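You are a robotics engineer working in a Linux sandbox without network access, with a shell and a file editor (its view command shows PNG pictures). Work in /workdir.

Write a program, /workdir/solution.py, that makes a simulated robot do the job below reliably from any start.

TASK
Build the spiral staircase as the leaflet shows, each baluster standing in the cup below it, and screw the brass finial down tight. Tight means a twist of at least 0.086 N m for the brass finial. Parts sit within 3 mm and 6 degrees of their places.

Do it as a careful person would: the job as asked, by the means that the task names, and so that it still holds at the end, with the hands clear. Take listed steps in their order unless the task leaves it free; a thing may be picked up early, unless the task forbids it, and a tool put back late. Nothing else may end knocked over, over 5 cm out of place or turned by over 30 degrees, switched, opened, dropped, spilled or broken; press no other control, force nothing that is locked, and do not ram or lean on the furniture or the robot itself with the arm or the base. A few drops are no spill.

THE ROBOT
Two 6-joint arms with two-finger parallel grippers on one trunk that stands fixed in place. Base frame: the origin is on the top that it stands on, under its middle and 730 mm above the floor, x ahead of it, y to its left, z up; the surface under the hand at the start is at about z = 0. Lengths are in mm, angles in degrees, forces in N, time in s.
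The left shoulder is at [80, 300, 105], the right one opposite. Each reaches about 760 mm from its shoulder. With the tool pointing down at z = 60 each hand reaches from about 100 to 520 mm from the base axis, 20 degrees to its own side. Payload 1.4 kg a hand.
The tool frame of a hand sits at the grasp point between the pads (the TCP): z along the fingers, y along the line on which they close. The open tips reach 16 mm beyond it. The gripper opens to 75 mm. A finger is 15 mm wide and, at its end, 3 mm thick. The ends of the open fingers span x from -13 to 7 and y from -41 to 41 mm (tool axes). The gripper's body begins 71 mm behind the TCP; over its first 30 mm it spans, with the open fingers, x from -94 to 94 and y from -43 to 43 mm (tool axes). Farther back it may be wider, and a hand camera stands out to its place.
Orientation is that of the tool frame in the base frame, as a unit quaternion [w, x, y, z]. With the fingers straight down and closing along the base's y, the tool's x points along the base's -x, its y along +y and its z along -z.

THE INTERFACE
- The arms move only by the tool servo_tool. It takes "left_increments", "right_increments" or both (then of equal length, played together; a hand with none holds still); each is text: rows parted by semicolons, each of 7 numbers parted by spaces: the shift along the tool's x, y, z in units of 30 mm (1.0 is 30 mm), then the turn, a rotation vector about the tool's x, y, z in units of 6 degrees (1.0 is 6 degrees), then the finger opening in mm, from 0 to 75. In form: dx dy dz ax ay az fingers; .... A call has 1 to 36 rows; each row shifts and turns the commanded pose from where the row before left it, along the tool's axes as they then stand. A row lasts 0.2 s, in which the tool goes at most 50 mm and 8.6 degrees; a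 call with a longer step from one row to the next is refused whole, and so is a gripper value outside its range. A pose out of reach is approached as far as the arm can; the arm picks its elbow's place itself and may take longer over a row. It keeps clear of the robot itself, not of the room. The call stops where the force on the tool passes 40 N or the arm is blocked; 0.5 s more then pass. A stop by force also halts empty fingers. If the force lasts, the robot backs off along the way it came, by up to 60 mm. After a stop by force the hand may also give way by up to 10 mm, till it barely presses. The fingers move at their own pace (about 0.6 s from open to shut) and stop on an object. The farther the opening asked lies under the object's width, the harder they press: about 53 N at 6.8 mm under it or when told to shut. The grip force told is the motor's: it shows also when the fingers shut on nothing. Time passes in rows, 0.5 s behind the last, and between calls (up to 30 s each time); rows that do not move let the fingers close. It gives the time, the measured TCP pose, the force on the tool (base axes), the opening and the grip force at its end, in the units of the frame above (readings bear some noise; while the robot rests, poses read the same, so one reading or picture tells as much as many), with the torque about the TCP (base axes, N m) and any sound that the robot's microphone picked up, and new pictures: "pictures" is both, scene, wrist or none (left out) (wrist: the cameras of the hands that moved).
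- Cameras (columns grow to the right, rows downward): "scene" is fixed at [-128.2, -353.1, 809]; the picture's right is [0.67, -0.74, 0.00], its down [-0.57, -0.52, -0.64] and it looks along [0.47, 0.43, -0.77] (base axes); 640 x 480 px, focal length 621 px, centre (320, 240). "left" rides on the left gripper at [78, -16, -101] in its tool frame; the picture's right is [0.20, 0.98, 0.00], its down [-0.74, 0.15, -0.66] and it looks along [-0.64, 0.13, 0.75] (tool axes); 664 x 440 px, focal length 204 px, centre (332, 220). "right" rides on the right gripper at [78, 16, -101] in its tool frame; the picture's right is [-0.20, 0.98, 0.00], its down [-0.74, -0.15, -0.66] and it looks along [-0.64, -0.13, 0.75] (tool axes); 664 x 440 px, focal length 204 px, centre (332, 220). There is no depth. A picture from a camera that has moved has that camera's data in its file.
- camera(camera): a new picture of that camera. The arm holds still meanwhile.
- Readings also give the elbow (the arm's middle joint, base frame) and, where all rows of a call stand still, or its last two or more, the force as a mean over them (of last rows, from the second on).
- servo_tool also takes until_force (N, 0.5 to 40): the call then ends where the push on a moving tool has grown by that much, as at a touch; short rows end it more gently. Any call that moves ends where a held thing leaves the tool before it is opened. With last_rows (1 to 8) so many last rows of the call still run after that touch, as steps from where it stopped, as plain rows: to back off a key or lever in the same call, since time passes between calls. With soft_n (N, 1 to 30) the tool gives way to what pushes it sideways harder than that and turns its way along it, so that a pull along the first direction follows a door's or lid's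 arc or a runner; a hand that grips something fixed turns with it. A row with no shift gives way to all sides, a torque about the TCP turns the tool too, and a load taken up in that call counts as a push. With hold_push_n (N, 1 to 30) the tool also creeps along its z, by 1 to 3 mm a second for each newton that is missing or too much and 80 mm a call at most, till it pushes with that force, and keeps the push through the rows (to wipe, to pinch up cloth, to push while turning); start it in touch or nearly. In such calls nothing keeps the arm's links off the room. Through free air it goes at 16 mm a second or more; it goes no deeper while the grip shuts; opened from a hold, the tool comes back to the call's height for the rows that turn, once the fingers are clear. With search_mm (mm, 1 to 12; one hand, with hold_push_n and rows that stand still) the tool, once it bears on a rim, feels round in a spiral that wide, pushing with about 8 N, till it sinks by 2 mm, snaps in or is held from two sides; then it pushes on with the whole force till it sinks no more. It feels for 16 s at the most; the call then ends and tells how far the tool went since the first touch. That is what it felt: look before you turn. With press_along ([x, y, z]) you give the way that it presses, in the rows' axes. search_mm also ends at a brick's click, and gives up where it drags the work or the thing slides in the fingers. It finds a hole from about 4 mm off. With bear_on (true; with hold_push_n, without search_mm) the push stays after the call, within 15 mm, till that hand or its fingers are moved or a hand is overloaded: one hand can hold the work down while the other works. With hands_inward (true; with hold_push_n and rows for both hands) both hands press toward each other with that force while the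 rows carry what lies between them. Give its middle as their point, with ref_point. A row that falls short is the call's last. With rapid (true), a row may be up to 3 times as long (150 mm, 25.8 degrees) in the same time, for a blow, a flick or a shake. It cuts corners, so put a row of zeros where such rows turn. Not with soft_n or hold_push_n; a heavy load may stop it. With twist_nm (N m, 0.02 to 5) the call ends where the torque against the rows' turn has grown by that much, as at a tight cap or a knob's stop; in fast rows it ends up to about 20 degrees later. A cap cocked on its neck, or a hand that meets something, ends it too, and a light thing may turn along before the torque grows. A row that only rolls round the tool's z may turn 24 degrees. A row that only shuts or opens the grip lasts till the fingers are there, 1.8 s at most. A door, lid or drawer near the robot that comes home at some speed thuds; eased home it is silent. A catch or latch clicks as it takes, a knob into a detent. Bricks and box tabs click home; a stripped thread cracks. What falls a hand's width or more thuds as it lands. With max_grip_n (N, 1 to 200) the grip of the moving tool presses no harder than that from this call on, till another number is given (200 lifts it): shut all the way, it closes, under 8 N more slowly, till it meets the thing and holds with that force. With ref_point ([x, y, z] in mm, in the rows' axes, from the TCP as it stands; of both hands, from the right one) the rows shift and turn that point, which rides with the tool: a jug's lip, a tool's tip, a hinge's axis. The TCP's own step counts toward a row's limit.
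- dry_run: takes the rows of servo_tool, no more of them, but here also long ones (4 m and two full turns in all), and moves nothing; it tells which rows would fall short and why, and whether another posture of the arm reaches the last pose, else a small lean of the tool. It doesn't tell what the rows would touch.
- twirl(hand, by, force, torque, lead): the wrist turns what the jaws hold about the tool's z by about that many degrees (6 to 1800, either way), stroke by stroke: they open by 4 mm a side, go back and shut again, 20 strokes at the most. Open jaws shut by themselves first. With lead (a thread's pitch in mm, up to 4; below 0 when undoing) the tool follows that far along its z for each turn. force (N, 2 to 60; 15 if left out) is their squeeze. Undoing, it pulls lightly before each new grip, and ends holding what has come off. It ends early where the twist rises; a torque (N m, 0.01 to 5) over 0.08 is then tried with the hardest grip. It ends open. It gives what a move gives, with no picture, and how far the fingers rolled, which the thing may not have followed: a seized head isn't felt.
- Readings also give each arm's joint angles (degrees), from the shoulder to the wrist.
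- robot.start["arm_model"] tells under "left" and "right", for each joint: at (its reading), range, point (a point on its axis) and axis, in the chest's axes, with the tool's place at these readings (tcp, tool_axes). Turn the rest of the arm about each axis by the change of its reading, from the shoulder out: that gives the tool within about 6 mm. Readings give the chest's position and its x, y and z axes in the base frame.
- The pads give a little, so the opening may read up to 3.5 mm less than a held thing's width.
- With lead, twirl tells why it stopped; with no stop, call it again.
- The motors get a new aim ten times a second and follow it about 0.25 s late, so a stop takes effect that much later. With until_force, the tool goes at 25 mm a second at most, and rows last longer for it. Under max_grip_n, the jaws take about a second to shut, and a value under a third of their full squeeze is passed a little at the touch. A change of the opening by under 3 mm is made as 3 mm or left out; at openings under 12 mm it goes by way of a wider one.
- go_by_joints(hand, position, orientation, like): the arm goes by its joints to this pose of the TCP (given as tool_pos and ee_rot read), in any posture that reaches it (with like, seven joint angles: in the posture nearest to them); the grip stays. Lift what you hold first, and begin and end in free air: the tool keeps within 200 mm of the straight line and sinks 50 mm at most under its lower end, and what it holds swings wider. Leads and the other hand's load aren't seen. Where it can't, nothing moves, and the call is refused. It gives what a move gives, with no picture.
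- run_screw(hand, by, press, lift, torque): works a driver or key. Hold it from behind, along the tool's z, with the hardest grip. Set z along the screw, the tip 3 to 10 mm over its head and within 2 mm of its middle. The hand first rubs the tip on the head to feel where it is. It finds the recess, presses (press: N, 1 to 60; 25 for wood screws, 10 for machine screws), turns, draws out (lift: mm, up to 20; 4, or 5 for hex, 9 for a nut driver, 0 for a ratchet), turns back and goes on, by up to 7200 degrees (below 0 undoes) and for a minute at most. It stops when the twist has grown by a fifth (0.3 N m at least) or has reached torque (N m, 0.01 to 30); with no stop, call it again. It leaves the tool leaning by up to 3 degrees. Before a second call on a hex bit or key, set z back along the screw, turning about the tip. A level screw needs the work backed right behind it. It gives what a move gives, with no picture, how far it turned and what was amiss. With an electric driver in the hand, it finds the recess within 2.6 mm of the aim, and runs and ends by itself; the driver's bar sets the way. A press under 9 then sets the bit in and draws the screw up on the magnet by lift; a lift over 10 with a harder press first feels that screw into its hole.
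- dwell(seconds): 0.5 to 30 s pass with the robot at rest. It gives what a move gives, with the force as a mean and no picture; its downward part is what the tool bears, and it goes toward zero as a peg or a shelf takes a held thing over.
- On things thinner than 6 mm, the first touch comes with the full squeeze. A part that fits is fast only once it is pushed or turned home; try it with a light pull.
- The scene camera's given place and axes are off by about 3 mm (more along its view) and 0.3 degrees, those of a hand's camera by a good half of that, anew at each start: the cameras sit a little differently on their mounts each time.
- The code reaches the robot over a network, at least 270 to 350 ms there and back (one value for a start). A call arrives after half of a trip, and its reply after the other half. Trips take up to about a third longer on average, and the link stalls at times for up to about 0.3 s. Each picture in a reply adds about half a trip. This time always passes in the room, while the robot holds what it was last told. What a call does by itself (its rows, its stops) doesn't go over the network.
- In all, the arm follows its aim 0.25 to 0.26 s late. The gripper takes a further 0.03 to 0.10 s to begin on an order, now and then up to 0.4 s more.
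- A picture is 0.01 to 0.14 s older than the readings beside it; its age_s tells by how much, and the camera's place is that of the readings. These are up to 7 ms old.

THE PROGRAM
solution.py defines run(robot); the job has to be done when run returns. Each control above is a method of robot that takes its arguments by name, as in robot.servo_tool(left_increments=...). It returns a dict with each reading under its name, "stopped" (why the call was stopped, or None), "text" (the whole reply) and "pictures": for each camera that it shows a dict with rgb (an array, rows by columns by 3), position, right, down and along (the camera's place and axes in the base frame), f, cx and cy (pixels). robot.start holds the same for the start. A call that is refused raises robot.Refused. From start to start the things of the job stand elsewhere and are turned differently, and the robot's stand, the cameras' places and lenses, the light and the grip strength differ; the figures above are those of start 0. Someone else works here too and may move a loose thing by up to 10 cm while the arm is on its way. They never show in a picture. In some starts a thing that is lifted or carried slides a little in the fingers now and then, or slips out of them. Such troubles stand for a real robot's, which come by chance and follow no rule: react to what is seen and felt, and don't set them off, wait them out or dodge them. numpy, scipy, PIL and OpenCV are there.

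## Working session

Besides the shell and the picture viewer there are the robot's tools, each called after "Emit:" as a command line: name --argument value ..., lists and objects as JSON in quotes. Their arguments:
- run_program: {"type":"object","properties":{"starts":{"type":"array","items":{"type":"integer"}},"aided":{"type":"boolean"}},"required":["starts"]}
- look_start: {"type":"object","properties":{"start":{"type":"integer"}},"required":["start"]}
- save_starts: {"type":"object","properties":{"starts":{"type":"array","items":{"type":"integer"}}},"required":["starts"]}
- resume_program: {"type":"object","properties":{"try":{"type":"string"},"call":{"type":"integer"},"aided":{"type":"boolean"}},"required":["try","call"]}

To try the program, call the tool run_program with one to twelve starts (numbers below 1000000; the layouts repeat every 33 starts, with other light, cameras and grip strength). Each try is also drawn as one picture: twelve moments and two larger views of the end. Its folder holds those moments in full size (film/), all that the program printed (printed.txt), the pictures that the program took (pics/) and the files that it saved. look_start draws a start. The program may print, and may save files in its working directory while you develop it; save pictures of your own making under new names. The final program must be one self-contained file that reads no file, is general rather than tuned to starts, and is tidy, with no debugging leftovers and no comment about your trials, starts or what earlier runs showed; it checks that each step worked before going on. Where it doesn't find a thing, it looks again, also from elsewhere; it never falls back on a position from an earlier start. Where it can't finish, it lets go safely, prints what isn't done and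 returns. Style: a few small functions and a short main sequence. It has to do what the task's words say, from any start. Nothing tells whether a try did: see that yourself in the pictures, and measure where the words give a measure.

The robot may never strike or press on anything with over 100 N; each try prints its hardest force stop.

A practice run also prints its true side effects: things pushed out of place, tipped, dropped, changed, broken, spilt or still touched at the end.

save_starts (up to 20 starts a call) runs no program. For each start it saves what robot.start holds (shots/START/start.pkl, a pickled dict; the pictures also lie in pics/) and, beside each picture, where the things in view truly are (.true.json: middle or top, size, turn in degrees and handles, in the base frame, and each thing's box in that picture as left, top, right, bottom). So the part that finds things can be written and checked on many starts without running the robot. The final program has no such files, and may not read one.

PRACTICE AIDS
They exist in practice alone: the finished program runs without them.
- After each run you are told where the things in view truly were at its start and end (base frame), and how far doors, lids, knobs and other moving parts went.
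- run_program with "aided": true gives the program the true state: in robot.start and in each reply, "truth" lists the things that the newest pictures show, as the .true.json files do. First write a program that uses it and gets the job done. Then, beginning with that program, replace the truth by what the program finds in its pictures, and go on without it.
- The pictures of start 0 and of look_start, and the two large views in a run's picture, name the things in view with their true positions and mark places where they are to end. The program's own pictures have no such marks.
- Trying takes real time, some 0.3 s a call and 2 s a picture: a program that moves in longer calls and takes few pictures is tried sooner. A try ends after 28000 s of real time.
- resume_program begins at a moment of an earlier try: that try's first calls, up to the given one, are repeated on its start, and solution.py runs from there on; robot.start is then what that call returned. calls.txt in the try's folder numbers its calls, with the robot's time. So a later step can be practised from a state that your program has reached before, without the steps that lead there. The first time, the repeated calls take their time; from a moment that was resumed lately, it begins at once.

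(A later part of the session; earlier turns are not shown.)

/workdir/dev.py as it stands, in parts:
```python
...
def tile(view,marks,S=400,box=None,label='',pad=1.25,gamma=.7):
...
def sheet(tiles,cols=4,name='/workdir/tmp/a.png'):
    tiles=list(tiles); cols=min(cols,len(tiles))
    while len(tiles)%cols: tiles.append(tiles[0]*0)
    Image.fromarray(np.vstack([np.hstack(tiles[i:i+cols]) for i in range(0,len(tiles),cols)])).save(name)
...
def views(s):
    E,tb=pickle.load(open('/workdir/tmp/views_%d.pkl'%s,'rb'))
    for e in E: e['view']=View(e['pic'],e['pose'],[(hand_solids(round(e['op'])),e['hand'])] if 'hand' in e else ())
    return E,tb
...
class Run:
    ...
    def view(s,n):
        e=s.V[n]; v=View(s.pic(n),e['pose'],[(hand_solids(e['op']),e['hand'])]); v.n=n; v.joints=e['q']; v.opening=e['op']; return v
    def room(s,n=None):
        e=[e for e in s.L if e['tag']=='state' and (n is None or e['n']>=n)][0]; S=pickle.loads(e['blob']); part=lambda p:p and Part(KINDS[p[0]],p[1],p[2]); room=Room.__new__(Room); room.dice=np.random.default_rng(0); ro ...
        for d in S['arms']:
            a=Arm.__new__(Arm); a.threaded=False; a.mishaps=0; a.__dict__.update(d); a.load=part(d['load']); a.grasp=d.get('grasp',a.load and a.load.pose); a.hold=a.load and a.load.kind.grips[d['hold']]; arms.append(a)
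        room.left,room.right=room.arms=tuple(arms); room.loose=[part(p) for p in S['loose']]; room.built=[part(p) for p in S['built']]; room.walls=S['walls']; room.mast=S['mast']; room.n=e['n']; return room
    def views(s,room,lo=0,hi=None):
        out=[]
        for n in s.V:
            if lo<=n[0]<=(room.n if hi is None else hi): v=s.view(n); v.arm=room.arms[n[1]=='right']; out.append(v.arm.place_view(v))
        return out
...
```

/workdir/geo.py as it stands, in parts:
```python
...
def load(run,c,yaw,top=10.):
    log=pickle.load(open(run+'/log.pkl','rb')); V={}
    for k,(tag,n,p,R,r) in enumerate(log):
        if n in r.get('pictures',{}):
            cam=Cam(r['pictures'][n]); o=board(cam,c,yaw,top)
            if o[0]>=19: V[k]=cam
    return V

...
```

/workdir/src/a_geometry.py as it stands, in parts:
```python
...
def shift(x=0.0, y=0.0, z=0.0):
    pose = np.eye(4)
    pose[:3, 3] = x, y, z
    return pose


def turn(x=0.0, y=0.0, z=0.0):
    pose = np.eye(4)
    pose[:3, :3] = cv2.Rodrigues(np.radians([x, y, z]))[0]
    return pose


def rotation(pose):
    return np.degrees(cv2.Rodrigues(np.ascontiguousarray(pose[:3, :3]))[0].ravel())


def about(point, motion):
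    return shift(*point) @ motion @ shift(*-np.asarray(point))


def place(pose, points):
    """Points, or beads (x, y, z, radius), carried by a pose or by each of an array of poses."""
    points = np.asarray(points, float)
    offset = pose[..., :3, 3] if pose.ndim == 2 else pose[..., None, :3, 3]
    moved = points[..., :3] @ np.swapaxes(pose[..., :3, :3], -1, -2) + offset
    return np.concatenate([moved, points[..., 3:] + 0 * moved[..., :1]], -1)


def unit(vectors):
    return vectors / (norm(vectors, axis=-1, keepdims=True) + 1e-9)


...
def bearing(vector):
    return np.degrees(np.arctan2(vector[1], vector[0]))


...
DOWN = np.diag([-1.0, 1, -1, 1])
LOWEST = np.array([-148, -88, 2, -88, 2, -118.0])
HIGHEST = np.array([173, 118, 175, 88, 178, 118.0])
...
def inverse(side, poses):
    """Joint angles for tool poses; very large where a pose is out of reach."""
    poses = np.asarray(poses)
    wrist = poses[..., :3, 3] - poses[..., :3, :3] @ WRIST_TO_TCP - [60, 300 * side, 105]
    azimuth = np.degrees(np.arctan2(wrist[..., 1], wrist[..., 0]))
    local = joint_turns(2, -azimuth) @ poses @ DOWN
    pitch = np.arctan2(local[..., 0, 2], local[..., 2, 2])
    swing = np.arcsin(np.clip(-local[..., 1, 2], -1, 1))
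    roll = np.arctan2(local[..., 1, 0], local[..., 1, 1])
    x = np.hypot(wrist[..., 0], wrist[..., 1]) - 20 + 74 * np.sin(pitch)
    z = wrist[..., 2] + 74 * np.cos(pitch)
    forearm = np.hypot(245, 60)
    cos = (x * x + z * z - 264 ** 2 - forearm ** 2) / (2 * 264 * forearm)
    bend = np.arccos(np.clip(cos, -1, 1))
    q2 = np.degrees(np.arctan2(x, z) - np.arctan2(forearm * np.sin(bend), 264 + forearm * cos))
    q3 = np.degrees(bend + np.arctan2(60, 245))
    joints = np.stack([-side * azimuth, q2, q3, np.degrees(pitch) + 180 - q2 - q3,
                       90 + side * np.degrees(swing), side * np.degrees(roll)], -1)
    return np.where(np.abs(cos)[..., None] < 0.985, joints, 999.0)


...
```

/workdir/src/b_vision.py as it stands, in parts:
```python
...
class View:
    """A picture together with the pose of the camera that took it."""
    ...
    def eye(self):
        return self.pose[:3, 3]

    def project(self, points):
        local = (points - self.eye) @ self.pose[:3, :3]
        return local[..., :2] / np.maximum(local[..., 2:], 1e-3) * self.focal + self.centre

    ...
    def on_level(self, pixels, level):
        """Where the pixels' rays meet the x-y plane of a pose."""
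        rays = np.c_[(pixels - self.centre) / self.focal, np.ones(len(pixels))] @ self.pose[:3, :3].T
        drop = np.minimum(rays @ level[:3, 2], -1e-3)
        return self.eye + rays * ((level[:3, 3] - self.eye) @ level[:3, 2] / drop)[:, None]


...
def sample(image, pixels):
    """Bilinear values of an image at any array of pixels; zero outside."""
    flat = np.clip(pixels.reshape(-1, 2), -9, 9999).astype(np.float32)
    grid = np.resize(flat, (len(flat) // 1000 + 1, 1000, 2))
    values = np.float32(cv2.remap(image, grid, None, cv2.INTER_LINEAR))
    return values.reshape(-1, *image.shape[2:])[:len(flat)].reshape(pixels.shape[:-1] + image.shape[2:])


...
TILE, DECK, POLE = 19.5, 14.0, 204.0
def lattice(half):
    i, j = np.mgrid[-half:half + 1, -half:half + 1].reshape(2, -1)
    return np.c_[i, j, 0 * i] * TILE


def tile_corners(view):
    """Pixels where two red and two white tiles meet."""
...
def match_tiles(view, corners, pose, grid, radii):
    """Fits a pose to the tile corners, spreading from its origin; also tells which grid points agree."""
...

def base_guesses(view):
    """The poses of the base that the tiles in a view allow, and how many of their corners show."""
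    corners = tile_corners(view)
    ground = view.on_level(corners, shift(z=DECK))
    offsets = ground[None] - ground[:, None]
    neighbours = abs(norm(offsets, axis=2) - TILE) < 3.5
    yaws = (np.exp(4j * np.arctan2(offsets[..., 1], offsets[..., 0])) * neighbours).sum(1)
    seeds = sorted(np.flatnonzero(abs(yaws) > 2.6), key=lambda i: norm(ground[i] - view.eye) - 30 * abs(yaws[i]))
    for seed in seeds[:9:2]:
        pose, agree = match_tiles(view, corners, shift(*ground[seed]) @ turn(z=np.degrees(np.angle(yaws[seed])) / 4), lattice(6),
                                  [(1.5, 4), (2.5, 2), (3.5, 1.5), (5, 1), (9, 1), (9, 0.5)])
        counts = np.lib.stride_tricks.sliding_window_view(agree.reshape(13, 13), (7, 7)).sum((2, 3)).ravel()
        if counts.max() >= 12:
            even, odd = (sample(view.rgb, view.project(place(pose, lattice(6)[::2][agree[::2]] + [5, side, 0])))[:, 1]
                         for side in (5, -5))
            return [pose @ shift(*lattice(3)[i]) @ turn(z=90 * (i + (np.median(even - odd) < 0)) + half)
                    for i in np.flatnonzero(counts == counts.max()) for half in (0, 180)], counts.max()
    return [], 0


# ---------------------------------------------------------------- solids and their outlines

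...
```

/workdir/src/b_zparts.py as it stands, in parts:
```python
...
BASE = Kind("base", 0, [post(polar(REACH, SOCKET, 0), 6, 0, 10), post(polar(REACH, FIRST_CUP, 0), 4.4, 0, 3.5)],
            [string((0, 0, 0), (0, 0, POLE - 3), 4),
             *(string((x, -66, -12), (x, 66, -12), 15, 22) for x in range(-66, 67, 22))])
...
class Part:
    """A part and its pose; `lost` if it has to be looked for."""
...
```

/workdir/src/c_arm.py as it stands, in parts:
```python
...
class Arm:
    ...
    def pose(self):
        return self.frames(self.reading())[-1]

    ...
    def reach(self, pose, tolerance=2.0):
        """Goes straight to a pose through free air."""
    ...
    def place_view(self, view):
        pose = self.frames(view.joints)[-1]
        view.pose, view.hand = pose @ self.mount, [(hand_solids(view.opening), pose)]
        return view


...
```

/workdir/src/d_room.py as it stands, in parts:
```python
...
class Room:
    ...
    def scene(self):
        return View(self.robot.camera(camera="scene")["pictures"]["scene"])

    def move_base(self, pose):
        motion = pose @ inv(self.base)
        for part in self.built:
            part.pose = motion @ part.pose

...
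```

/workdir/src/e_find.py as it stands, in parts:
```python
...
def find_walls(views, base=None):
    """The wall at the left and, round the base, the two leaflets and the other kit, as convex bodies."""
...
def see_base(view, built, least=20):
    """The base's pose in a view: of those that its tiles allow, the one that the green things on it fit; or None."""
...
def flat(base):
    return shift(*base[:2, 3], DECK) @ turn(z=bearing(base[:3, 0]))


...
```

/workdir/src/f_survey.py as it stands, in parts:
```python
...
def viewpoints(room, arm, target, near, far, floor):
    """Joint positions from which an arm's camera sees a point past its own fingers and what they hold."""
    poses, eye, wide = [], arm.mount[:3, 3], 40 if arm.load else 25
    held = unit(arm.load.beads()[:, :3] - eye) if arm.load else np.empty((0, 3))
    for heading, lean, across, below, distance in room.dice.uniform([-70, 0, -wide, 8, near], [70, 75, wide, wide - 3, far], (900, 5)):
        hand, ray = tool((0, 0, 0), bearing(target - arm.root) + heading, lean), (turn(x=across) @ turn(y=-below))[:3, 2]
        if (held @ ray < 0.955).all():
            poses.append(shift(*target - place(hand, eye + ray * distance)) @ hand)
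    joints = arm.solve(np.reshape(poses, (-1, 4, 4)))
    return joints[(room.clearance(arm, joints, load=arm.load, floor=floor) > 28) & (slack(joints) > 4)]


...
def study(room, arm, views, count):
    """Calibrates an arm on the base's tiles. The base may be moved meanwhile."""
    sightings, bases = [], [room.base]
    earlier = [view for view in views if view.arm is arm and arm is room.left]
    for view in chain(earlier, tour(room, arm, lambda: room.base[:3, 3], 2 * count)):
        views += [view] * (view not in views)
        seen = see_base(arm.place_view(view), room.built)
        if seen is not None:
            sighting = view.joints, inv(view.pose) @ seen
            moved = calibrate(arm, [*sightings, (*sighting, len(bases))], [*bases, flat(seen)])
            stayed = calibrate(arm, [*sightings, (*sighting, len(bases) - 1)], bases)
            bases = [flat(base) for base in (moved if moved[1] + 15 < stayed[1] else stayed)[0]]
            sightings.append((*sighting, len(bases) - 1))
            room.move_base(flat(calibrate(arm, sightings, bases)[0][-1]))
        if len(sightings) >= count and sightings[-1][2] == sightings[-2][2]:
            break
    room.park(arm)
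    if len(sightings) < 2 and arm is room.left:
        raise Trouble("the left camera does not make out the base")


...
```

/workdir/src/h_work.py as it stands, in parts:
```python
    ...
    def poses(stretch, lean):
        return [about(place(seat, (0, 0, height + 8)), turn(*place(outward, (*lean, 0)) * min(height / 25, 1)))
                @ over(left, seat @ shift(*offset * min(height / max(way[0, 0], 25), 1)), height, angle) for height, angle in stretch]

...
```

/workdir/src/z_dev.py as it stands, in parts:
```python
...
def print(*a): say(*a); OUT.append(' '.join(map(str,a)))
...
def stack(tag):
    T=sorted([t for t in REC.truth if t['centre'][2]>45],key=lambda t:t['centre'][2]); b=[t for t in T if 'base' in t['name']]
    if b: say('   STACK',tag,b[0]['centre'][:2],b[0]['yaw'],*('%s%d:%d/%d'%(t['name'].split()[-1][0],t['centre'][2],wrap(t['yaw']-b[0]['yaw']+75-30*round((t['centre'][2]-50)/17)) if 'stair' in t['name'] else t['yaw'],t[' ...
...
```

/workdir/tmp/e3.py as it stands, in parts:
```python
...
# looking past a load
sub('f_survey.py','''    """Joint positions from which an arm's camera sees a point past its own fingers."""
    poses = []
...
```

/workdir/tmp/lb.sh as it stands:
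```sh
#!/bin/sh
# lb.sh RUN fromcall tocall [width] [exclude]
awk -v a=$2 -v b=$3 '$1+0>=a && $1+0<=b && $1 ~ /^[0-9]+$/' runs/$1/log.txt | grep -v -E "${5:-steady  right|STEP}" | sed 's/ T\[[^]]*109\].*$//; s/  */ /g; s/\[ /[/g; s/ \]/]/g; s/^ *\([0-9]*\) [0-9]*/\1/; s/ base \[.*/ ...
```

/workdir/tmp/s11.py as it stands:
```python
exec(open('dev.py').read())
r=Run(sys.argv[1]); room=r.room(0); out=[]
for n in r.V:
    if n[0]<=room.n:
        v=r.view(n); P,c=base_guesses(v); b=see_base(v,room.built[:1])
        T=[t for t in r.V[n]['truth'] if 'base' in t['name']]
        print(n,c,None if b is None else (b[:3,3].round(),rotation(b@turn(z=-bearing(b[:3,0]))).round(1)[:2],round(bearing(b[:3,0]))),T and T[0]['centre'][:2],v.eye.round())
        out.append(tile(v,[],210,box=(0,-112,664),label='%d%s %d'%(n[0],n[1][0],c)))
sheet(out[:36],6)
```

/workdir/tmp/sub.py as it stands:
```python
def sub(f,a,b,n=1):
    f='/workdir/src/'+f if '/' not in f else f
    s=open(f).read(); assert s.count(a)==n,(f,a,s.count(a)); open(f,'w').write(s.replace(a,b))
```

```bash
cd /workdir && export OMP_NUM_THREADS=1 && cat > tmp/s14.py <<'E'
exec(open('dev.py').read())
# offline replay of study + walls
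_cal=calibrate; VERB='-v' in sys.argv
def calibrate(arm,s,b):
    r=_cal(arm,s,b)
    if VERB: print('      ',len(s),[x[2] for x in s],'cost %.1f'%r[1],r[0][-1][:3,3].round(),round(bearing(r[0][-1][:3,0])),arm.bias.round(1),arm.stand[:3,3].round())
    return r
for name in [a for a in sys.argv[1:] if a!='-v']:
    r=Run(name); room=r.room(0); log=open(r.dir+'/log.txt').read().split('\n')
    nl,nr=[int(l.split()[0]) for l in log if ' study ' in l][:2]; nf=[int(l.split()[0]) for l in log if ' found; ' in l][0]
    for a in room.arms: a.bias=np.zeros(6); a.stand=np.eye(4); a.mount=a.given_mount
    V=r.views(room,0,nf); views=[v for v in V if v.n[0]<=nl]
    f=sorted(glob.glob(r.dir+'/pics/*scene.png'))[-1][:-4]; p=json.load(open(f+'.json')); p['rgb']=np.array(Image.open(f+'.png').convert('RGB'))
    base=next((s for v in [View(p),*views] for s in [see_base(v,[])] if s is not None),None)
    room.built=[Part(BASE,flat(base))]; room.park=lambda a:None
    for arm,count,lo,hi in ((room.left,10,nl,nr),(room.right,5,nr,nf)):
        tour=lambda *a:(v for v in V if lo<v.n[0]<=hi)
        study(room,arm,views,count)
        print(name,arm.name,arm.bias,arm.stand[:3,3],rotation(arm.stand),'base',room.base[:3,3],round(bearing(room.base[:3,0])))
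    W=find_walls([v.arm.place_view(v) for v in views],room.base)
    T=[t for v in V for t in r.V[v.n]['truth'] if 'base' in t['name']]
    print('   walls',np.array([W[0][0][3],W[1][0][3],W[1][1][3],-W[3][0][3]]),'true base',T[0]['centre'],T[-1]['centre'],T[-1]['yaw'])
E
python tmp/s14.py 036_start1 -v 2>&1 | cut -c1-170
```

```text
       1 [1] cost 1.0 [372. 418.  14.] 3 [-0.3  1.4  1.2  2.3  0.4  0.3] [ 3.  5. 10.]
       1 [0] cost 292.2 [376. 420.  14.] 90 [-16.3  -4.5   6.1   4.5  -4.3  32.6] [  69. -330.  -31.]
       1 [1] cost 0.8 [369. 413.  14.] 3 [-0.2  1.2  1.3  2.4  0.4  0.2] [1. 2. 9.]
       2 [1, 2] cost 1.4 [359. 423.  14.] -87 [-0.2  0.7  1.8  2.9  0.8 -0.2] [4. 3. 3.]
       2 [1, 1] cost 37494.6 [454. 269.  14.] 7 [45.1 10.6 11.7 19.5  5.5 50.8] [-31.  59.  60.]
       2 [1, 2] cost 1.3 [357. 422.  14.] -87 [-0.1  0.6  1.9  2.9  0.9 -0.4] [2. 2. 3.]
       3 [1, 2, 3] cost 1.5 [361. 427.  14.] 92 [-0.1  0.2  2.1  3.1  1.1 -0.6] [4. 2. 2.]
       3 [1, 2, 2] cost 2280.2 [214. 411.  15.] -82 [51.   2.4  8.5 10.   1.6 56.4] [ 4. 74. 20.]
       3 [1, 2, 3] cost 1.4 [359. 426.  14.] 92 [-0.1  0.2  2.2  3.1  1.2 -0.7] [2. 1. 2.]
       4 [1, 2, 3, 4] cost 1.6 [361. 430.  15.] 92 [-0.1 -0.2  2.3  3.3  1.4 -0.9] [3. 1. 3.]
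       4 [1, 2, 3, 3] cost 2.7 [358. 424.  14.] 90 [-0.4  0.1  1.8  3.8  1.4 -2.8] [4. 2. 0.]
       4 [1, 2, 3, 3] cost 2.6 [357. 423.  14.] 90 [-0.2  0.1  1.8  3.7  1.4 -2.8] [2. 2. 1.]
       5 [1, 2, 3, 3, 4] cost 2.6 [359. 420.  14.] 90 [-0.2  0.1  1.8  3.7  1.4 -2.8] [2. 2. 0.]
       5 [1, 2, 3, 3, 3] cost 5.8 [357. 421.  14.] 90 [-0.2 -0.   1.1  4.6  1.2 -2.7] [ 3.  3. -3.]
       5 [1, 2, 3, 3, 3] cost 5.7 [356. 420.  14.] 90 [-0.1 -0.   1.1  4.6  1.2 -2.7] [ 1.  2. -3.]
       6 [1, 2, 3, 3, 3, 4] cost 5.8 [354. 422.  14.] 90 [-0.1  0.   0.9  4.7  1.2 -2.7] [ 1.  2. -4.]
       6 [1, 2, 3, 3, 3, 3] cost 6.5 [355. 421.  14.] 91 [ 0.1  0.2  0.7  4.8  1.4 -2.1] [ 1.  0. -5.]
       6 [1, 2, 3, 3, 3, 3] cost 6.5 [354. 421.  14.] 91 [ 0.   0.2  0.7  4.8  1.4 -2.1] [ 1.  0. -5.]
       7 [1, 2, 3, 3, 3, 3, 4] cost 6.5 [353. 422.  14.] 90 [ 0.   0.2  0.8  4.7  1.4 -2.1] [ 1.  0. -5.]
       7 [1, 2, 3, 3, 3, 3, 3] cost 9.4 [354. 421.  14.] 91 [ 0.1 -0.   1.7  4.   1.5 -2.1] [ 1. -0.  1.]
       7 [1, 2, 3, 3, 3, 3, 3] cost 9.4 [353. 422.  14.] 91 [ 0.  -0.   1.7  4.   1.5 -2.1] [ 1. -0.  1.]
       8 [1, 2, 3, 3, 3, 3, 3, 4] cost 9.5 [354. 422.  14.] 91 [ 0.  -0.   1.8  3.9  1.5 -2.1] [ 1. -0.  2.]
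       8 [1, 2, 3, 3, 3, 3, 3, 3] cost 11.2 [353. 421.  14.] 91 [ 0.  -0.2  1.9  3.9  1.3 -2.1] [1. 0. 2.]
       8 [1, 2, 3, 3, 3, 3, 3, 3] cost 11.2 [353. 421.  14.] 91 [ 0.  -0.2  1.9  3.9  1.3 -2.1] [0. 0. 2.]
       9 [1, 2, 3, 3, 3, 3, 3, 3, 4] cost 11.4 [350. 420.  15.] 91 [ 0.  -0.2  2.   3.8  1.3 -2.1] [0. 0. 1.]
       9 [1, 2, 3, 3, 3, 3, 3, 3, 3] cost 14.5 [353. 421.  14.] 91 [-0.  -0.1  1.5  4.2  1.4 -2.2] [ 0.  0. -0.]
       9 [1, 2, 3, 3, 3, 3, 3, 3, 3] cost 14.5 [353. 421.  14.] 91 [-0.  -0.1  1.5  4.2  1.4 -2.2] [ 0.  0. -0.]
       10 [1, 2, 3, 3, 3, 3, 3, 3, 3, 4] cost 14.5 [352. 422.  14.] 91 [-0.  -0.1  1.5  4.2  1.4 -2.2] [ 0.  0. -1.]
       10 [1, 2, 3, 3, 3, 3, 3, 3, 3, 3] cost 15.5 [353. 421.  14.] 91 [-0.  -0.1  1.5  4.2  1.4 -2.2] [ 0.  0. -1.]
       10 [1, 2, 3, 3, 3, 3, 3, 3, 3, 3] cost 15.5 [353. 421.  14.] 91 [-0.  -0.1  1.5  4.2  1.4 -2.2] [ 0.  0. -1.]
036_start1 left [-0.   -0.12  1.47  4.24  1.42 -2.23] [ 0.13  0.07 -0.57] [ 0.1  -0.57  0.  ] base [352.61 421.14  14.  ] 91
       1 [1] cost 0.1 [376. 411.  14.] 91 [ 0.1 -0.2 -0.3 -0.6  0.4 -0.2] [-1. -2. -6.]
       1 [0] cost 0.9 [353. 421.  14.] 91 [ 0.8 -0.1 -0.3 -0.6  1.2  0.9] [-23.   6.  -6.]
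       1 [0] cost 0.9 [353. 421.  14.] 91 [ 0.8 -0.1 -0.3 -0.6  1.2  0.9] [-23.   6.  -6.]
       2 [0, 1] cost 1.1 [350. 425.  14.] 91 [ 1.5 -0.1 -0.2 -0.6  1.8  1.4] [-18.   3.  -5.]
       2 [0, 0] cost 1.7 [353. 421.  14.] 91 [ 1.3  0.6  0.  -1.4  1.4  1.7] [-17.  -2.  -1.]
       2 [0, 0] cost 1.7 [353. 421.  14.] 91 [ 1.3  0.6  0.  -1.4  1.4  1.7] [-17.  -2.  -1.]
       3 [0, 0, 1] cost 1.7 [353. 422.  14.] 91 [ 1.3  0.6  0.  -1.4  1.4  1.7] [-17.  -2.  -1.]
       3 [0, 0, 0] cost 3.1 [353. 421.  14.] 91 [ 1.5  1.5 -1.3 -1.1  1.6  1.7] [-19.  -6.   1.]
       3 [0, 0, 0] cost 3.1 [353. 421.  14.] 91 [ 1.5  1.5 -1.3 -1.1  1.6  1.7] [-19.  -6.   1.]
       4 [0, 0, 0, 1] cost 3.2 [353. 421.  14.] 91 [ 1.4  1.4 -1.2 -1.1  1.5  1.7] [-19.  -5.   0.]
       4 [0, 0, 0, 0] cost 3.3 [353. 421.  14.] 91 [ 1.4  1.5 -1.2 -1.2  1.5  1.7] [-19.  -6.   1.]
       4 [0, 0, 0, 0] cost 3.3 [353. 421.  14.] 91 [ 1.4  1.5 -1.2 -1.2  1.5  1.7] [-19.  -6.   1.]
       5 [0, 0, 0, 0, 1] cost 3.4 [351. 421.  14.] 91 [ 1.4  1.5 -1.3 -1.2  1.5  1.7] [-19.  -6.   1.]
       5 [0, 0, 0, 0, 0] cost 4.4 [353. 421.  14.] 91 [ 1.1  1.2 -0.7 -1.   1.2  1.6] [-20.  -2.  -1.]
       5 [0, 0, 0, 0, 0] cost 4.4 [353. 421.  14.] 91 [ 1.1  1.2 -0.7 -1.   1.2  1.6] [-20.  -2.  -1.]
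036_start1 right [ 1.07  1.15 -0.73 -1.01  1.16  1.58] [-19.71  -2.26  -1.44] [-0.25 -0.84  0.  ] base [352.61 421.14  14.  ] 91
   walls [754.   488.61 251.   108.  ] true base [376.0, 416.0, 109.0] [376.0, 416.0, 109.0] 90.0
```

```bash
cd /workdir && export OMP_NUM_THREADS=1 && cat > tmp/e1.py <<'E'
exec(open('/workdir/tmp/sub.py').read())
sub('f_survey.py','''            moved = calibrate(arm, [*sightings, (*sighting, len(bases))], [*bases, flat(seen)])
            stayed = calibrate(arm, [*sightings, (*sighting, len(bases) - 1)], bases)
            bases = [flat(base) for base in (moved if moved[1] + 15 < stayed[1] else stayed)[0]]
            sightings.append((*sighting, len(bases) - 1))
            room.move_base(flat(calibrate(arm, sightings, bases)[0][-1]))
''','''            alike = max(range(len(bases)), key=lambda i: (bases[i][:3, 0] @ seen[:3, 0] > 0.8, i))
            moved = calibrate(arm, [*sightings, (*sighting, len(bases))], [*bases, flat(seen)])
            stayed = calibrate(arm, [*sightings, (*sighting, alike)], bases)
            index, bases = (len(bases), moved[0]) if moved[1] + 15 < stayed[1] else (alike, stayed[0])
            sightings.append((*sighting, index))
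            bases = [flat(base) for base in calibrate(arm, sightings, bases)[0]]
            room.move_base(bases[index])
''')
E
python tmp/e1.py; python tmp/s14.py 036_start1 036_start24 036_start25 036_start3 036_start2 036_start10 2>&1 | cut -c1-170; sh tmp/lb.sh 036_start2 90 260 150
```

```text
036_start1 left [ 1.12 -0.12  1.48  4.24  1.42 -2.24] [21.62  4.87 -1.32] [ 0.19 -0.6   0.  ] base [376.41 420.17  14.  ] 90
036_start1 right [-0.04  1.16 -0.73 -1.02  1.17  1.58] [-10.01   2.94  -1.45] [-0.26 -0.83  0.  ] base [376.41 420.17  14.  ] 90
   walls [758.   512.41 246.   108.  ] true base [376.0, 416.0, 109.0] [376.0, 416.0, 109.0] 90.0
036_start24 left [-0.73  0.2  -0.35  1.22 -0.86  3.98] [ 0.55 -0.13 -4.86] [ 0.05 -0.57  0.  ] base [351.61  99.02  14.  ] -89
036_start24 right [ 0.79 -0.63 -0.08 -2.88  0.33 -2.08] [-12.17  -5.03  -4.81] [-0.77 -0.02 -0.  ] base [351.61  99.02  14.  ] -89
   walls [ 450.    505.61  -20.   -204.  ] true base [354.0, 100.0, 109.0] [354.0, 100.0, 109.0] -89.0
036_start25 left [-1.31  0.66 -0.52 -0.85  0.54 -1.32] [ -8.16 -11.27  -4.1 ] [-0.01 -0.95 -0.  ] base [403.73 332.36  14.  ] -178
036_start25 right [ 1.01  0.42  0.26 -1.52 -1.65  1.81] [  4.82 -17.35  -0.2 ] [-0.85 -0.7   0.  ] base [403.73 332.36  14.  ] -178
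   walls [646.   518.73 122.     4.  ] true base [357.0, 325.0, 109.0] [409.0, 333.0, 109.0] -180.0
036_start3 left [-0.6   0.55  0.17 -0.95 -1.31 -0.27] [ 5.22  5.28 -3.2 ] [ 0.04 -1.13  0.  ] base [429.44 533.15  14.  ] -68
036_start3 right [ 0.05  0.25  0.15  0.03  0.26 -0.39] [-0.08  0.26 -2.17] [-0.08 -0.05  0.  ] base [427.21 525.37  14.  ] -68
   walls [858.   542.21 310.   220.  ] true base [386.0, 533.0, 109.0] [423.0, 527.0, 109.0] -68.0
036_start2 left [ 0.43 -0.31  0.25  0.91  1.52  4.16] [ 3.5  -5.26  1.24] [-0.16 -0.03  0.  ] base [358.12 414.8   14.  ] -83
036_start2 right [0. 0. 0. 0. 0. 0.] [0. 0. 0.] [0. 0. 0.] base [358.12 414.8   14.  ] -83
   walls [750.   515.12 277.    92.  ] true base [359.0, 420.0, 109.0] [359.0, 420.0, 109.0] -83.0
036_start10 left [0.95 0.49 0.2  3.13 2.39 0.81] [16.48 -1.86 -3.23] [-0.16 -0.79  0.  ] base [414.63 132.02  14.  ] -88
036_start10 right [-1.83  0.71  0.85  2.62 -3.82  1.51] [13.45 -4.51 -3.79] [-0.39 -1.24  0.  ] base [414.63 132.02  14.  ] -88
   walls [ 450.    532.63  -77.   -200.  ] true base [413.0, 134.0, 109.0] [413.0, 134.0, 109.0] -88.0
95 found; missing ['finial']
108 found; missing ['finial']
120 found; missing ['finial']
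132 found; missing ['finial']
144 found; missing ['finial']
157 walls [750 515 515 -91 -83 58 238]
157 left [0 -0 0 0 1 4] [3 -5 1] [-0 -0 0]
157 right [0 0 0 0 0 0] [0 0 0] [0 0 0]
157
157 landing [397 661 33] y122 T[397 666 33] y122 t11
157 tread [316 169 50] y-92 T[324 153 40] y-90 t17
157 tread [180 678 34] y-69 T[181 683 35] y-69 t17
157 tread [96 482 34] y105 T[97 486 35] y105 t17
157 tread [362 262 41] y-90 T[362 268 42] y-90 t0
157 tread [323 147 37] y-90 T[324 153 40] y-90 t17
157 tread [220 251 36] y-122 T[222 257 38] y-122 t12
157 tread [454 262 42] y-90 T[454 268 42] y-90 t0
157 sleeve [239 414 34] y24 T[242 420 33] y-90 t0
157 newel [240 363 40] y2 T[242 370 39] y-90 t0
157 take left newel@[241 364 6] ~0/40 False
161 refit True newel [239 363 39] y2 T[242 370 39] y-90 t0 lag[-0 -0 -0] Ln0.31 Rn0.25 Ln0.00 Ln0.98
163 refit True newel [239 362 38] y1 T[242 370 39] y-90 t0 lag[0 -1 -0] Ln0.96
168 took hand[1 0 3][0 -1 0] w6 Ln0.92
168 thread 70.0
171 touch_down 70.0
172 sight [-0 -1 20] a70 hand[1 0 3][-0 -3 0] w6 lag[-0 -0 -1] Ln0.88 Lb0.96
175 sight [-15 6 1] a70 hand[1 0 3][0 -3 0] w6 lag[0 -0 6] Ln0.97 Lb0.83
179 sight [-0 -0 20] a69 hand[4 0 1][0 -4 0] w6 lag[-0 1 -0] Ln0.86 Lb1.00
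181 sight [-1 -0 14] a70 hand[4 0 2][-0 -4 0] w6 lag[0 0 -0] Ln0.72 Lb1.00
184 sight [0 1 16] a70 hand[4 0 2][1 -3 0] w6 lag[0 0 0] Ln0.74 Lb0.95
189 sight [-0 0 -0] a70 hand[2 0 1][0 -3 0] w6 lag[0 0 1] Ln0.95 Lb1.00
192 accept True [-0 0 0] [0 0 71] newel [298 426 48] y-12 T[301 431 48] y155 t3 Ln0.95 Lb1.00
192 take left tread@[154 701 2] 78/60 False
197 refit True tread [180 677 35] y-70 T[181 683 35] y-69 t17 lag[-1 0 -1] Lt0.85
199 refit True tread [179 677 35] y-69 T[181 683 35] y-69 t17 lag[-1 -1 -2] Lt0.71
201 refit True tread [180 677 35] y-69 T[181 683 35] y-69 t17 lag[-0 0 -0] Lt0.66
207 took hand[-0 -0 2][0 0 -0] w3 Lt0.87
207 thread 95.0
211 sight [1 -1 213] a95 hand[-0 -0 2][0 0 -1] w3 lag[-0 0 -1] Lt0.86 Lr0.79
213 sight [-0 -1 210] a95 hand[-0 -0 2][0 0 -1] w3 lag[0 0 -0] Lt0.83 Lr0.80
216 sight [0 0 209] a95 hand[-0 -0 2][0 0 -0] w3 lag[0 -0 0] Lt0.83 Lr0.83
218 sight [-0 -0 194] a94 hand[-0 0 2][0 0 -1] w3 lag[-0 0 1] Lt0.87 Lr0.95
218 lower [358 415 14] ..
232 lags -11 -2 3 3 1 0 2 2 3 2 2 1 4 2 -1 way [[193.0, 95], [7.0, 95]]
232 set_home 95.0
233 sight [-0 -0 4] a95 hand[0 1 2][1 0 -1] w3 lag[-0 0 -0] Lt0.83 Lb1.00
237 accept False [-0 -0 -0] [-0 0 95] tread [378 392 51] y-63 T[379 398 51] y-62 t1 Lt0.74 Lb1.04
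237 take left tread@[359 416 15] 78/5 True
241 refit True tread [377 391 51] y-63 T[379 398 51] y-62 t1 lag[-0 0 -1] Lt0.87
243 refit True tread [377 392 51] y-62 T[379 398 51] y-62 t1 lag[-0 0 -0] Lt0.88
245 refit True tread [377 391 51] y-62 T[379 398 51] y-62 t1 lag[-1 -0 -0] Lt0.86
249 took hand[0 1 -0][-0 -0 -0] w3 Lt0.84
249 lower [359 415 14] ..
260 lags -4 -4 -4 -3 -2 -2 -3 -2 -2 -2 way [[6.0, 95], [7.0, 0]]
260 set_home 0.0
```

```bash
cd /workdir && export OMP_NUM_THREADS=1 && python tmp/s14.py 036_start3 -v 2>&1 | cut -c1-150 | tail -14;  python tmp/s11.py 036_start2 2>&1 | cut -c1-170 | grep right | head -14; python - <<'E'
exec(open('dev.py').read())
r=Run('036_start2'); N=[n for n in r.V if n[1]=='right' and 55<n[0]<96]
sheet([tile(r.view(n),[],320,box=(0,-112,664),label=n) for n in N][:8],4)
E
```

```text
       8 [0, 0, 0, 0, 0, 0, 1, 1] cost 15.1 [430. 534.  14.] -68 [-0.6  0.6  0.1 -1.  -1.3 -0.3] [ 5.  5. -3.]
       8 [0, 0, 0, 0, 0, 0, 1, 1] cost 15.0 [430. 534.  15.] -68 [-0.6  0.6  0.1 -1.  -1.3 -0.3] [ 5.  5. -3.]
       9 [0, 0, 0, 0, 0, 0, 1, 1, 2] cost 15.2 [430. 534.  14.] -68 [-0.6  0.6  0.1 -1.  -1.3 -0.3] [ 5.  5. -3.]
       9 [0, 0, 0, 0, 0, 0, 1, 1, 1] cost 15.9 [430. 534.  14.] -68 [-0.6  0.6  0.2 -1.  -1.3 -0.3] [ 5.  5. -2.]
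       9 [0, 0, 0, 0, 0, 0, 1, 1, 1] cost 15.9 [430. 534.  15.] -68 [-0.6  0.6  0.2 -1.  -1.3 -0.3] [ 5.  5. -2.]
       10 [0, 0, 0, 0, 0, 0, 1, 1, 1, 2] cost 15.9 [430. 532.  14.] -68 [-0.6  0.6  0.2 -1.  -1.3 -0.3] [ 5.  5. -2.]
       10 [0, 0, 0, 0, 0, 0, 1, 1, 1, 1] cost 17.5 [429. 533.  14.] -68 [-0.6  0.6  0.2 -0.9 -1.3 -0.3] [ 5.  5. -3.]
       10 [0, 0, 0, 0, 0, 0, 1, 1, 1, 1] cost 17.5 [429. 533.  14.] -68 [-0.6  0.5  0.2 -0.9 -1.3 -0.3] [ 5.  5. -3.]
036_start3 left [-0.6   0.55  0.17 -0.95 -1.31 -0.27] [ 5.22  5.28 -3.2 ] [ 0.04 -1.13  0.  ] base [429.44 533.15  14.  ] -68
       1 [1] cost 0.0 [427. 526.  14.] -68 [ 0.1  0.3  0.1  0.   0.3 -0.4] [-0.  1. -2.]
       1 [0] cost 2272.8 [429. 533.  14.] -68 [937.7 948.1 965.7 958.1 896.9 990.6] [0. 0. 0.]
       1 [1] cost 0.0 [427. 525.  14.] -68 [ 0.   0.3  0.1  0.   0.3 -0.4] [-0.  0. -2.]
036_start3 right [ 0.05  0.25  0.15  0.03  0.26 -0.39] [-0.08  0.26 -2.17] [-0.08 -0.05  0.  ] base [427.21 525.37  14.  ] -68
   walls [858.   542.21 310.   220.  ] true base [386.0, 533.0, 109.0] [423.0, 527.0, 109.0] -68.0
(3, 'right') 0 None [359.0, 420.0] [ 321. -280.  226.]
(33, 'right') 0 None [359.0, 420.0] [  78. -239.  277.]
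(36, 'right') 0 None [359.0, 420.0] [ 109. -259.  277.]
(66, 'right') 0 None [359.0, 420.0] [308.  71. 146.]
(69, 'right') 0 None [359.0, 420.0] [166. 171. 177.]
(72, 'right') 0 None [359.0, 420.0] [132.  89. 136.]
(75, 'right') 0 None [359.0, 420.0] [129.  61. 220.]
(78, 'right') 0 None [359.0, 420.0] [257.  79. 202.]
(81, 'right') 0 None [359.0, 420.0] [167.  49. 199.]
(84, 'right') 0 None [359.0, 420.0] [272.  27. 132.]
(87, 'right') 0 None [359.0, 420.0] [372.  36. 154.]
(90, 'right') 0 None [359.0, 420.0] [264. 136. 125.]
(93, 'right') 0 None [359.0, 420.0] [132.  31. 170.]
```

View /workdir/tmp/a.png

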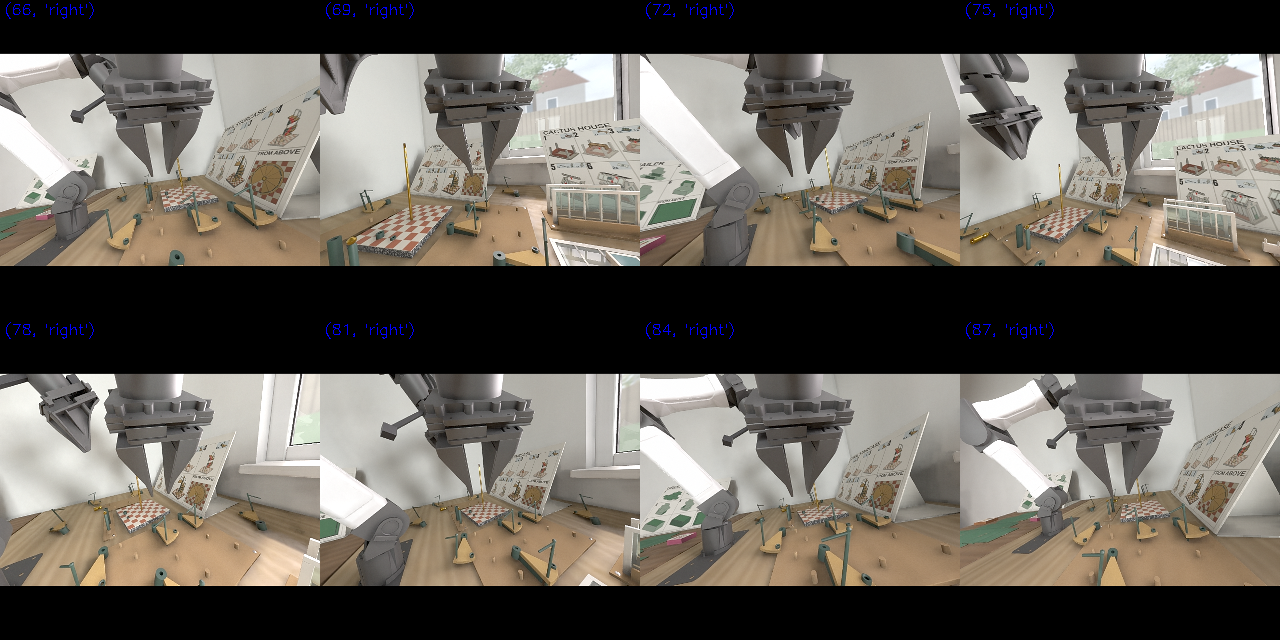

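```bash
cd /workdir && export OMP_NUM_THREADS=1 && cat > tmp/e1.py <<'E'
exec(open('/workdir/tmp/sub.py').read())
sub('a_geometry.py','LOWEST = np.array([-148, -88, 2, -88, 2, -118.0])','LOWEST = np.array([-148, -88, 20, -88, 2, -118.0])')
sub('a_geometry.py','''    bend = np.arccos(np.clip(cos, -1, 1))
''','''    bend = np.arccos(np.clip(cos, -1, 1)) - np.arccosh(np.maximum(cos, 1))
''')
sub('a_geometry.py','''    joints = np.stack([-side * azimuth, q2, q3, np.degrees(pitch) + 180 - q2 - q3,
                       90 + side * np.degrees(swing), side * np.degrees(roll)], -1)
    return np.where(np.abs(cos)[..., None] < 0.985, joints, 999.0)
''','''    return np.stack([-side * azimuth, q2, q3, np.degrees(pitch) + 180 - q2 - q3,
                     90 + side * np.degrees(swing), side * np.degrees(roll)], -1)
''')
sub('a_geometry.py','"""Joint angles for tool poses; very large where a pose is out of reach."""','"""Joint angles for tool poses; beyond their limits where a pose is out of reach."""')
E
python tmp/e1.py; python - <<'E'
exec(open('dev.py').read())
for name in ('036_start2','036_start1','036_start3','036_start25'):
  r=Run(name); room=r.room(0)
  for n in [n for n in r.V if n[1]=='right' and 55<n[0]<100]:
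    v=r.view(n); v.arm=room.right; v.arm.bias*=0; v.arm.stand=np.eye(4); v.arm.mount=v.arm.given_mount; v.arm.place_view(v)
    c=tile_corners(v); near=norm(c-v.project(room.base[:3,3]),axis=1)<70
    P=v.pose.copy(); out=[]
    ax=unit(np.cross([0,0,1],room.base[:3,3]-v.eye))
    for d in (-6,-3,0,3,6):
        v.pose=about(P[:3,3],turn(*ax*d))@P; out.append(int(base_guesses(v)[1]))
    print(name,n,'dist %.0f elev %.0f'%(norm(room.base[:3,3]-v.eye),np.degrees(np.arcsin(unit(v.eye-room.base[:3,3])[2]))),near.sum(),out)
E
```

```text
036_start2 (66, 'right') dist 371 elev 21 17 [0, 0, 0, 12, 0]
036_start2 (69, 'right') dist 351 elev 28 43 [0, 0, 0, 35, 35]
036_start2 (72, 'right') dist 415 elev 17 23 [0, 0, 0, 15, 0]
036_start2 (75, 'right') dist 469 elev 26 36 [0, 0, 0, 34, 34]
036_start2 (78, 'right') dist 398 elev 28 40 [0, 0, 0, 29, 29]
036_start2 (81, 'right') dist 452 elev 24 27 [0, 0, 0, 19, 17]
036_start2 (84, 'right') dist 414 elev 17 15 [0, 0, 0, 0, 0]
036_start2 (87, 'right') dist 404 elev 20 16 [0, 0, 0, 0, 0]
036_start2 (90, 'right') dist 314 elev 21 30 [0, 0, 0, 25, 25]
036_start2 (93, 'right') dist 471 elev 19 14 [0, 0, 0, 0, 0]
036_start1 (75, 'right') dist 438 elev 31 41 [0, 41, 41, 41, 20]
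036_start1 (78, 'right') dist 445 elev 18 27 [0, 0, 14, 14, 0]
036_start1 (81, 'right') dist 492 elev 14 11 [0, 0, 0, 0, 0]
036_start1 (84, 'right') dist 387 elev 21 49 [0, 35, 35, 35, 17]
036_start1 (87, 'right') dist 435 elev 15 32 [0, 17, 16, 0, 0]
036_start1 (90, 'right') dist 399 elev 17 34 [0, 0, 24, 0, 12]
036_start1 (93, 'right') dist 387 elev 21 46 [0, 37, 37, 37, 18]
036_start1 (96, 'right') dist 352 elev 25 49 [0, 42, 42, 42, 21]
036_start3 (78, 'right') dist 438 elev 20 20 [0, 0, 0, 0, 0]
036_start3 (81, 'right') dist 425 elev 23 34 [0, 0, 23, 23, 16]
036_start3 (84, 'right') dist 448 elev 16 12 [0, 0, 0, 0, 0]
036_start3 (87, 'right') dist 437 elev 17 11 [0, 0, 0, 0, 0]
036_start3 (90, 'right') dist 422 elev 16 14 [0, 0, 0, 0, 0]
036_start3 (93, 'right') dist 428 elev 20 29 [0, 0, 16, 16, 0]
036_start3 (96, 'right') dist 424 elev 16 21 [0, 0, 0, 0, 0]
036_start3 (99, 'right') dist 463 elev 21 18 [0, 0, 0, 0, 0]
036_start25 (69, 'right') dist 349 elev 25 48 [0, 35, 35, 35, 21]
036_start25 (72, 'right') dist 339 elev 20 42 [0, 0, 28, 28, 12]
036_start25 (75, 'right') dist 464 elev 16 11 [0, 0, 0, 0, 0]
036_start25 (78, 'right') dist 274 elev 29 42 [0, 42, 42, 42, 23]
036_start25 (81, 'right') dist 429 elev 24 45 [0, 34, 34, 0, 13]
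036_start25 (84, 'right') dist 466 elev 24 39 [0, 31, 30, 0, 17]
036_start25 (87, 'right') dist 422 elev 16 18 [0, 0, 0, 0, 0]
036_start25 (90, 'right') dist 285 elev 25 48 [0, 42, 42, 42, 19]
```

```bash
cd /workdir && export OMP_NUM_THREADS=1 && cat > tmp/e1.py <<'E'
exec(open('/workdir/tmp/sub.py').read())
s=open('/workdir/src/b_vision.py').read()
a=s.index('def base_guesses(view):'); b=s.index('# ---------------------------------------------------------------- solids and their outlines')
s=s[:a]+'''def tiles_on(view, corners, level):
    """The poses of the base that tile corners near a level allow, and how many of the corners agree."""
    ground = place(inv(level), view.on_level(corners, level))
    offsets = ground[None] - ground[:, None]
    neighbours = abs(norm(offsets, axis=2) - TILE) < 3.5
    yaws = (np.exp(4j * np.arctan2(offsets[..., 1], offsets[..., 0])) * neighbours).sum(1)
    ranks = norm(place(level, ground) - view.eye, axis=1) - 30 * abs(yaws)
    for seed in sorted(np.flatnonzero(abs(yaws) > 2.6), key=lambda i: ranks[i])[:9:2]:
        pose = level @ shift(*ground[seed]) @ turn(z=np.degrees(np.angle(yaws[seed])) / 4)
        pose, agree = match_tiles(view, corners, pose, lattice(6), [(1.5, 4), (2.5, 2), (3.5, 1.5), (5, 1), (9, 1), (9, 0.5)])
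        counts = np.lib.stride_tricks.sliding_window_view(agree.reshape(13, 13), (7, 7)).sum((2, 3)).ravel()
        if counts.max() >= 12:
            even, odd = (sample(view.rgb, view.project(place(pose, lattice(6)[::2][agree[::2]] + [5, side, 0])))[:, 1]
                         for side in (5, -5))
            return [pose @ shift(*lattice(3)[i]) @ turn(z=90 * (i + (np.median(even - odd) < 0)) + half)
                    for i in np.flatnonzero(counts == counts.max()) for half in (0, 180)], counts.max()
    return [], 0


def base_guesses(view):
    """The same for a view whose camera may look a little higher or lower than is thought."""
    corners, aside = tile_corners(view), unit(np.cross((0, 0, 1), view.pose[:3, 2]))
    levels = (about(view.eye, turn(*pitch * aside)) @ shift(z=DECK) for pitch in (0, 3.5, -3.5))
    return max((tiles_on(view, corners, level) for level in levels), key=lambda guesses: guesses[1])


'''+s[b:]
open('/workdir/src/b_vision.py','w').write(s)
sub('f_survey.py','''        if (held @ ray < 0.955).all():
            poses.append(shift(*target - place(hand, eye + ray * distance)) @ hand)''','''        if (held @ ray < 0.955).all() and hand[2, :3] @ ray < -0.33:
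            poses.append(shift(*target - place(hand, eye + ray * distance)) @ hand)''')
E
python tmp/e1.py; time python tmp/s14.py 036_start2 036_start3 036_start1 2>&1 | cut -c1-170; python tmp/s11.py 036_start2 2>&1 | cut -c1-170 | head -32
```

```text
036_start2 left [ 0.43 -0.31  0.25  0.91  1.52  4.16] [ 3.5  -5.26  1.24] [-0.16 -0.03  0.  ] base [358.12 414.8   14.  ] -83
036_start2 right [ 0.01 -0.    0.    3.08 -0.67 -2.2 ] [11.21 -7.08 -5.18] [-0.78 -0.61  0.  ] base [358.12 414.8   14.  ] -83
   walls [742.   512.12 242.    96.  ] true base [359.0, 420.0, 109.0] [359.0, 420.0, 109.0] -83.0
036_start3 left [-0.6   0.55  0.17 -0.95 -1.31 -0.27] [ 5.22  5.28 -3.2 ] [ 0.04 -1.13  0.  ] base [429.44 533.15  14.  ] -68
036_start3 right [ 0.16  0.41  0.04 -0.18  0.12 -0.67] [ 4.29  6.01 -1.57] [-0.13 -0.03 -0.  ] base [429.44 533.15  14.  ] -68
   walls [858.   541.44 319.   220.  ] true base [386.0, 533.0, 109.0] [423.0, 527.0, 109.0] -68.0
036_start1 left [ 1.12 -0.12  1.48  4.24  1.42 -2.24] [21.62  4.87 -1.32] [ 0.19 -0.6   0.  ] base [376.41 420.17  14.  ] 90
036_start1 right [-0.04  1.16 -0.73 -1.02  1.17  1.58] [-10.01   2.94  -1.45] [-0.26 -0.83  0.  ] base [376.41 420.17  14.  ] 90
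   walls [758.   512.41 246.   108.  ] true base [376.0, 416.0, 109.0] [376.0, 416.0, 109.0] 90.0
(2, 'left') 31 (array([345., 415.,  17.]), array([ 0. , -1.4]), -87) [359.0, 420.0] [107. 609. 217.]
(3, 'right') 0 None [359.0, 420.0] [ 321. -280.  226.]
(16, 'left') 31 (array([368., 407.,  12.]), array([-0.8, -0.5]), -87) [359.0, 420.0] [121. 285. 276.]
(19, 'left') 41 (array([363., 409.,  15.]), array([-0.2, -1. ]), -87) [359.0, 420.0] [119. 323. 276.]
(22, 'left') 36 (array([356., 408.,  17.]), array([ 0.3, -0.9]), -87) [359.0, 420.0] [ 95. 354. 277.]
(25, 'left') 41 (array([372., 401.,   9.]), array([-0.8,  0.1]), -87) [359.0, 420.0] [102. 253. 276.]
(28, 'left') 0 None [359.0, 420.0] [ 66. 236. 277.]
(33, 'right') 0 None [359.0, 420.0] [  78. -239.  277.]
(36, 'right') 0 None [359.0, 420.0] [ 109. -259.  277.]
(41, 'left') 16 None [359.0, 420.0] [ -7. 450. 154.]
(45, 'left') 12 None [359.0, 420.0] [275.  65. 137.]
(49, 'left') 41 (array([360., 415.,  14.]), array([ 0. , -0.3]), -83) [359.0, 420.0] [311. 556. 218.]
(52, 'left') 39 (array([361., 415.,  15.]), array([ 0.1, -0.3]), -83) [359.0, 420.0] [260. 208. 137.]
(55, 'left') 42 (array([358., 413.,  14.]), array([-0.1, -0.1]), -83) [359.0, 420.0] [385. 268. 259.]
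(58, 'left') 39 (array([359., 415.,  15.]), array([-0. , -0.3]), -83) [359.0, 420.0] [166. 423. 158.]
(61, 'left') 33 (array([359., 412.,  16.]), array([-0.2, -0.1]), -83) [359.0, 420.0] [188. 619. 137.]
(66, 'right') 12 None [359.0, 420.0] [308.  71. 146.]
(69, 'right') 35 (array([360., 440.,  46.]), array([ 5.1, -0.5]), -85) [359.0, 420.0] [166. 171. 177.]
(72, 'right') 16 None [359.0, 420.0] [132.  89. 136.]
(75, 'right') 34 (array([365., 440.,  53.]), array([5.1, 0. ]), -85) [359.0, 420.0] [129.  61. 220.]
(78, 'right') 29 (array([363., 437.,  41.]), array([ 3.9, -0.1]), -85) [359.0, 420.0] [257.  79. 202.]
(81, 'right') 18 None [359.0, 420.0] [167.  49. 199.]
(84, 'right') 0 None [359.0, 420.0] [272.  27. 132.]
(87, 'right') 0 None [359.0, 420.0] [372.  36. 154.]
(90, 'right') 25 (array([360., 436.,  45.]), array([ 4.6, -0.1]), -85) [359.0, 420.0] [264. 136. 125.]
(93, 'right') 0 None [359.0, 420.0] [132.  31. 170.]
(99, 'left') 0 None [359.0, 420.0] [258.  42. 131.]
(103, 'left') 0 None [359.0, 420.0] [442. 422. 167.]
(106, 'left') 0 None [359.0, 420.0] [441. 119. 165.]
(112, 'left') 12 None [359.0, 420.0] [-22. 408. 175.]
(115, 'left') 37 (array([359., 413.,  14.]), array([-0.1, -0. ]), -83) [359.0, 420.0] [210. 279. 244.]
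(118, 'left') 14 None [359.0, 420.0] [ 80. 417. 222.]
real	0m20.833s
user	0m20.325s
sys	0m0.255s
```

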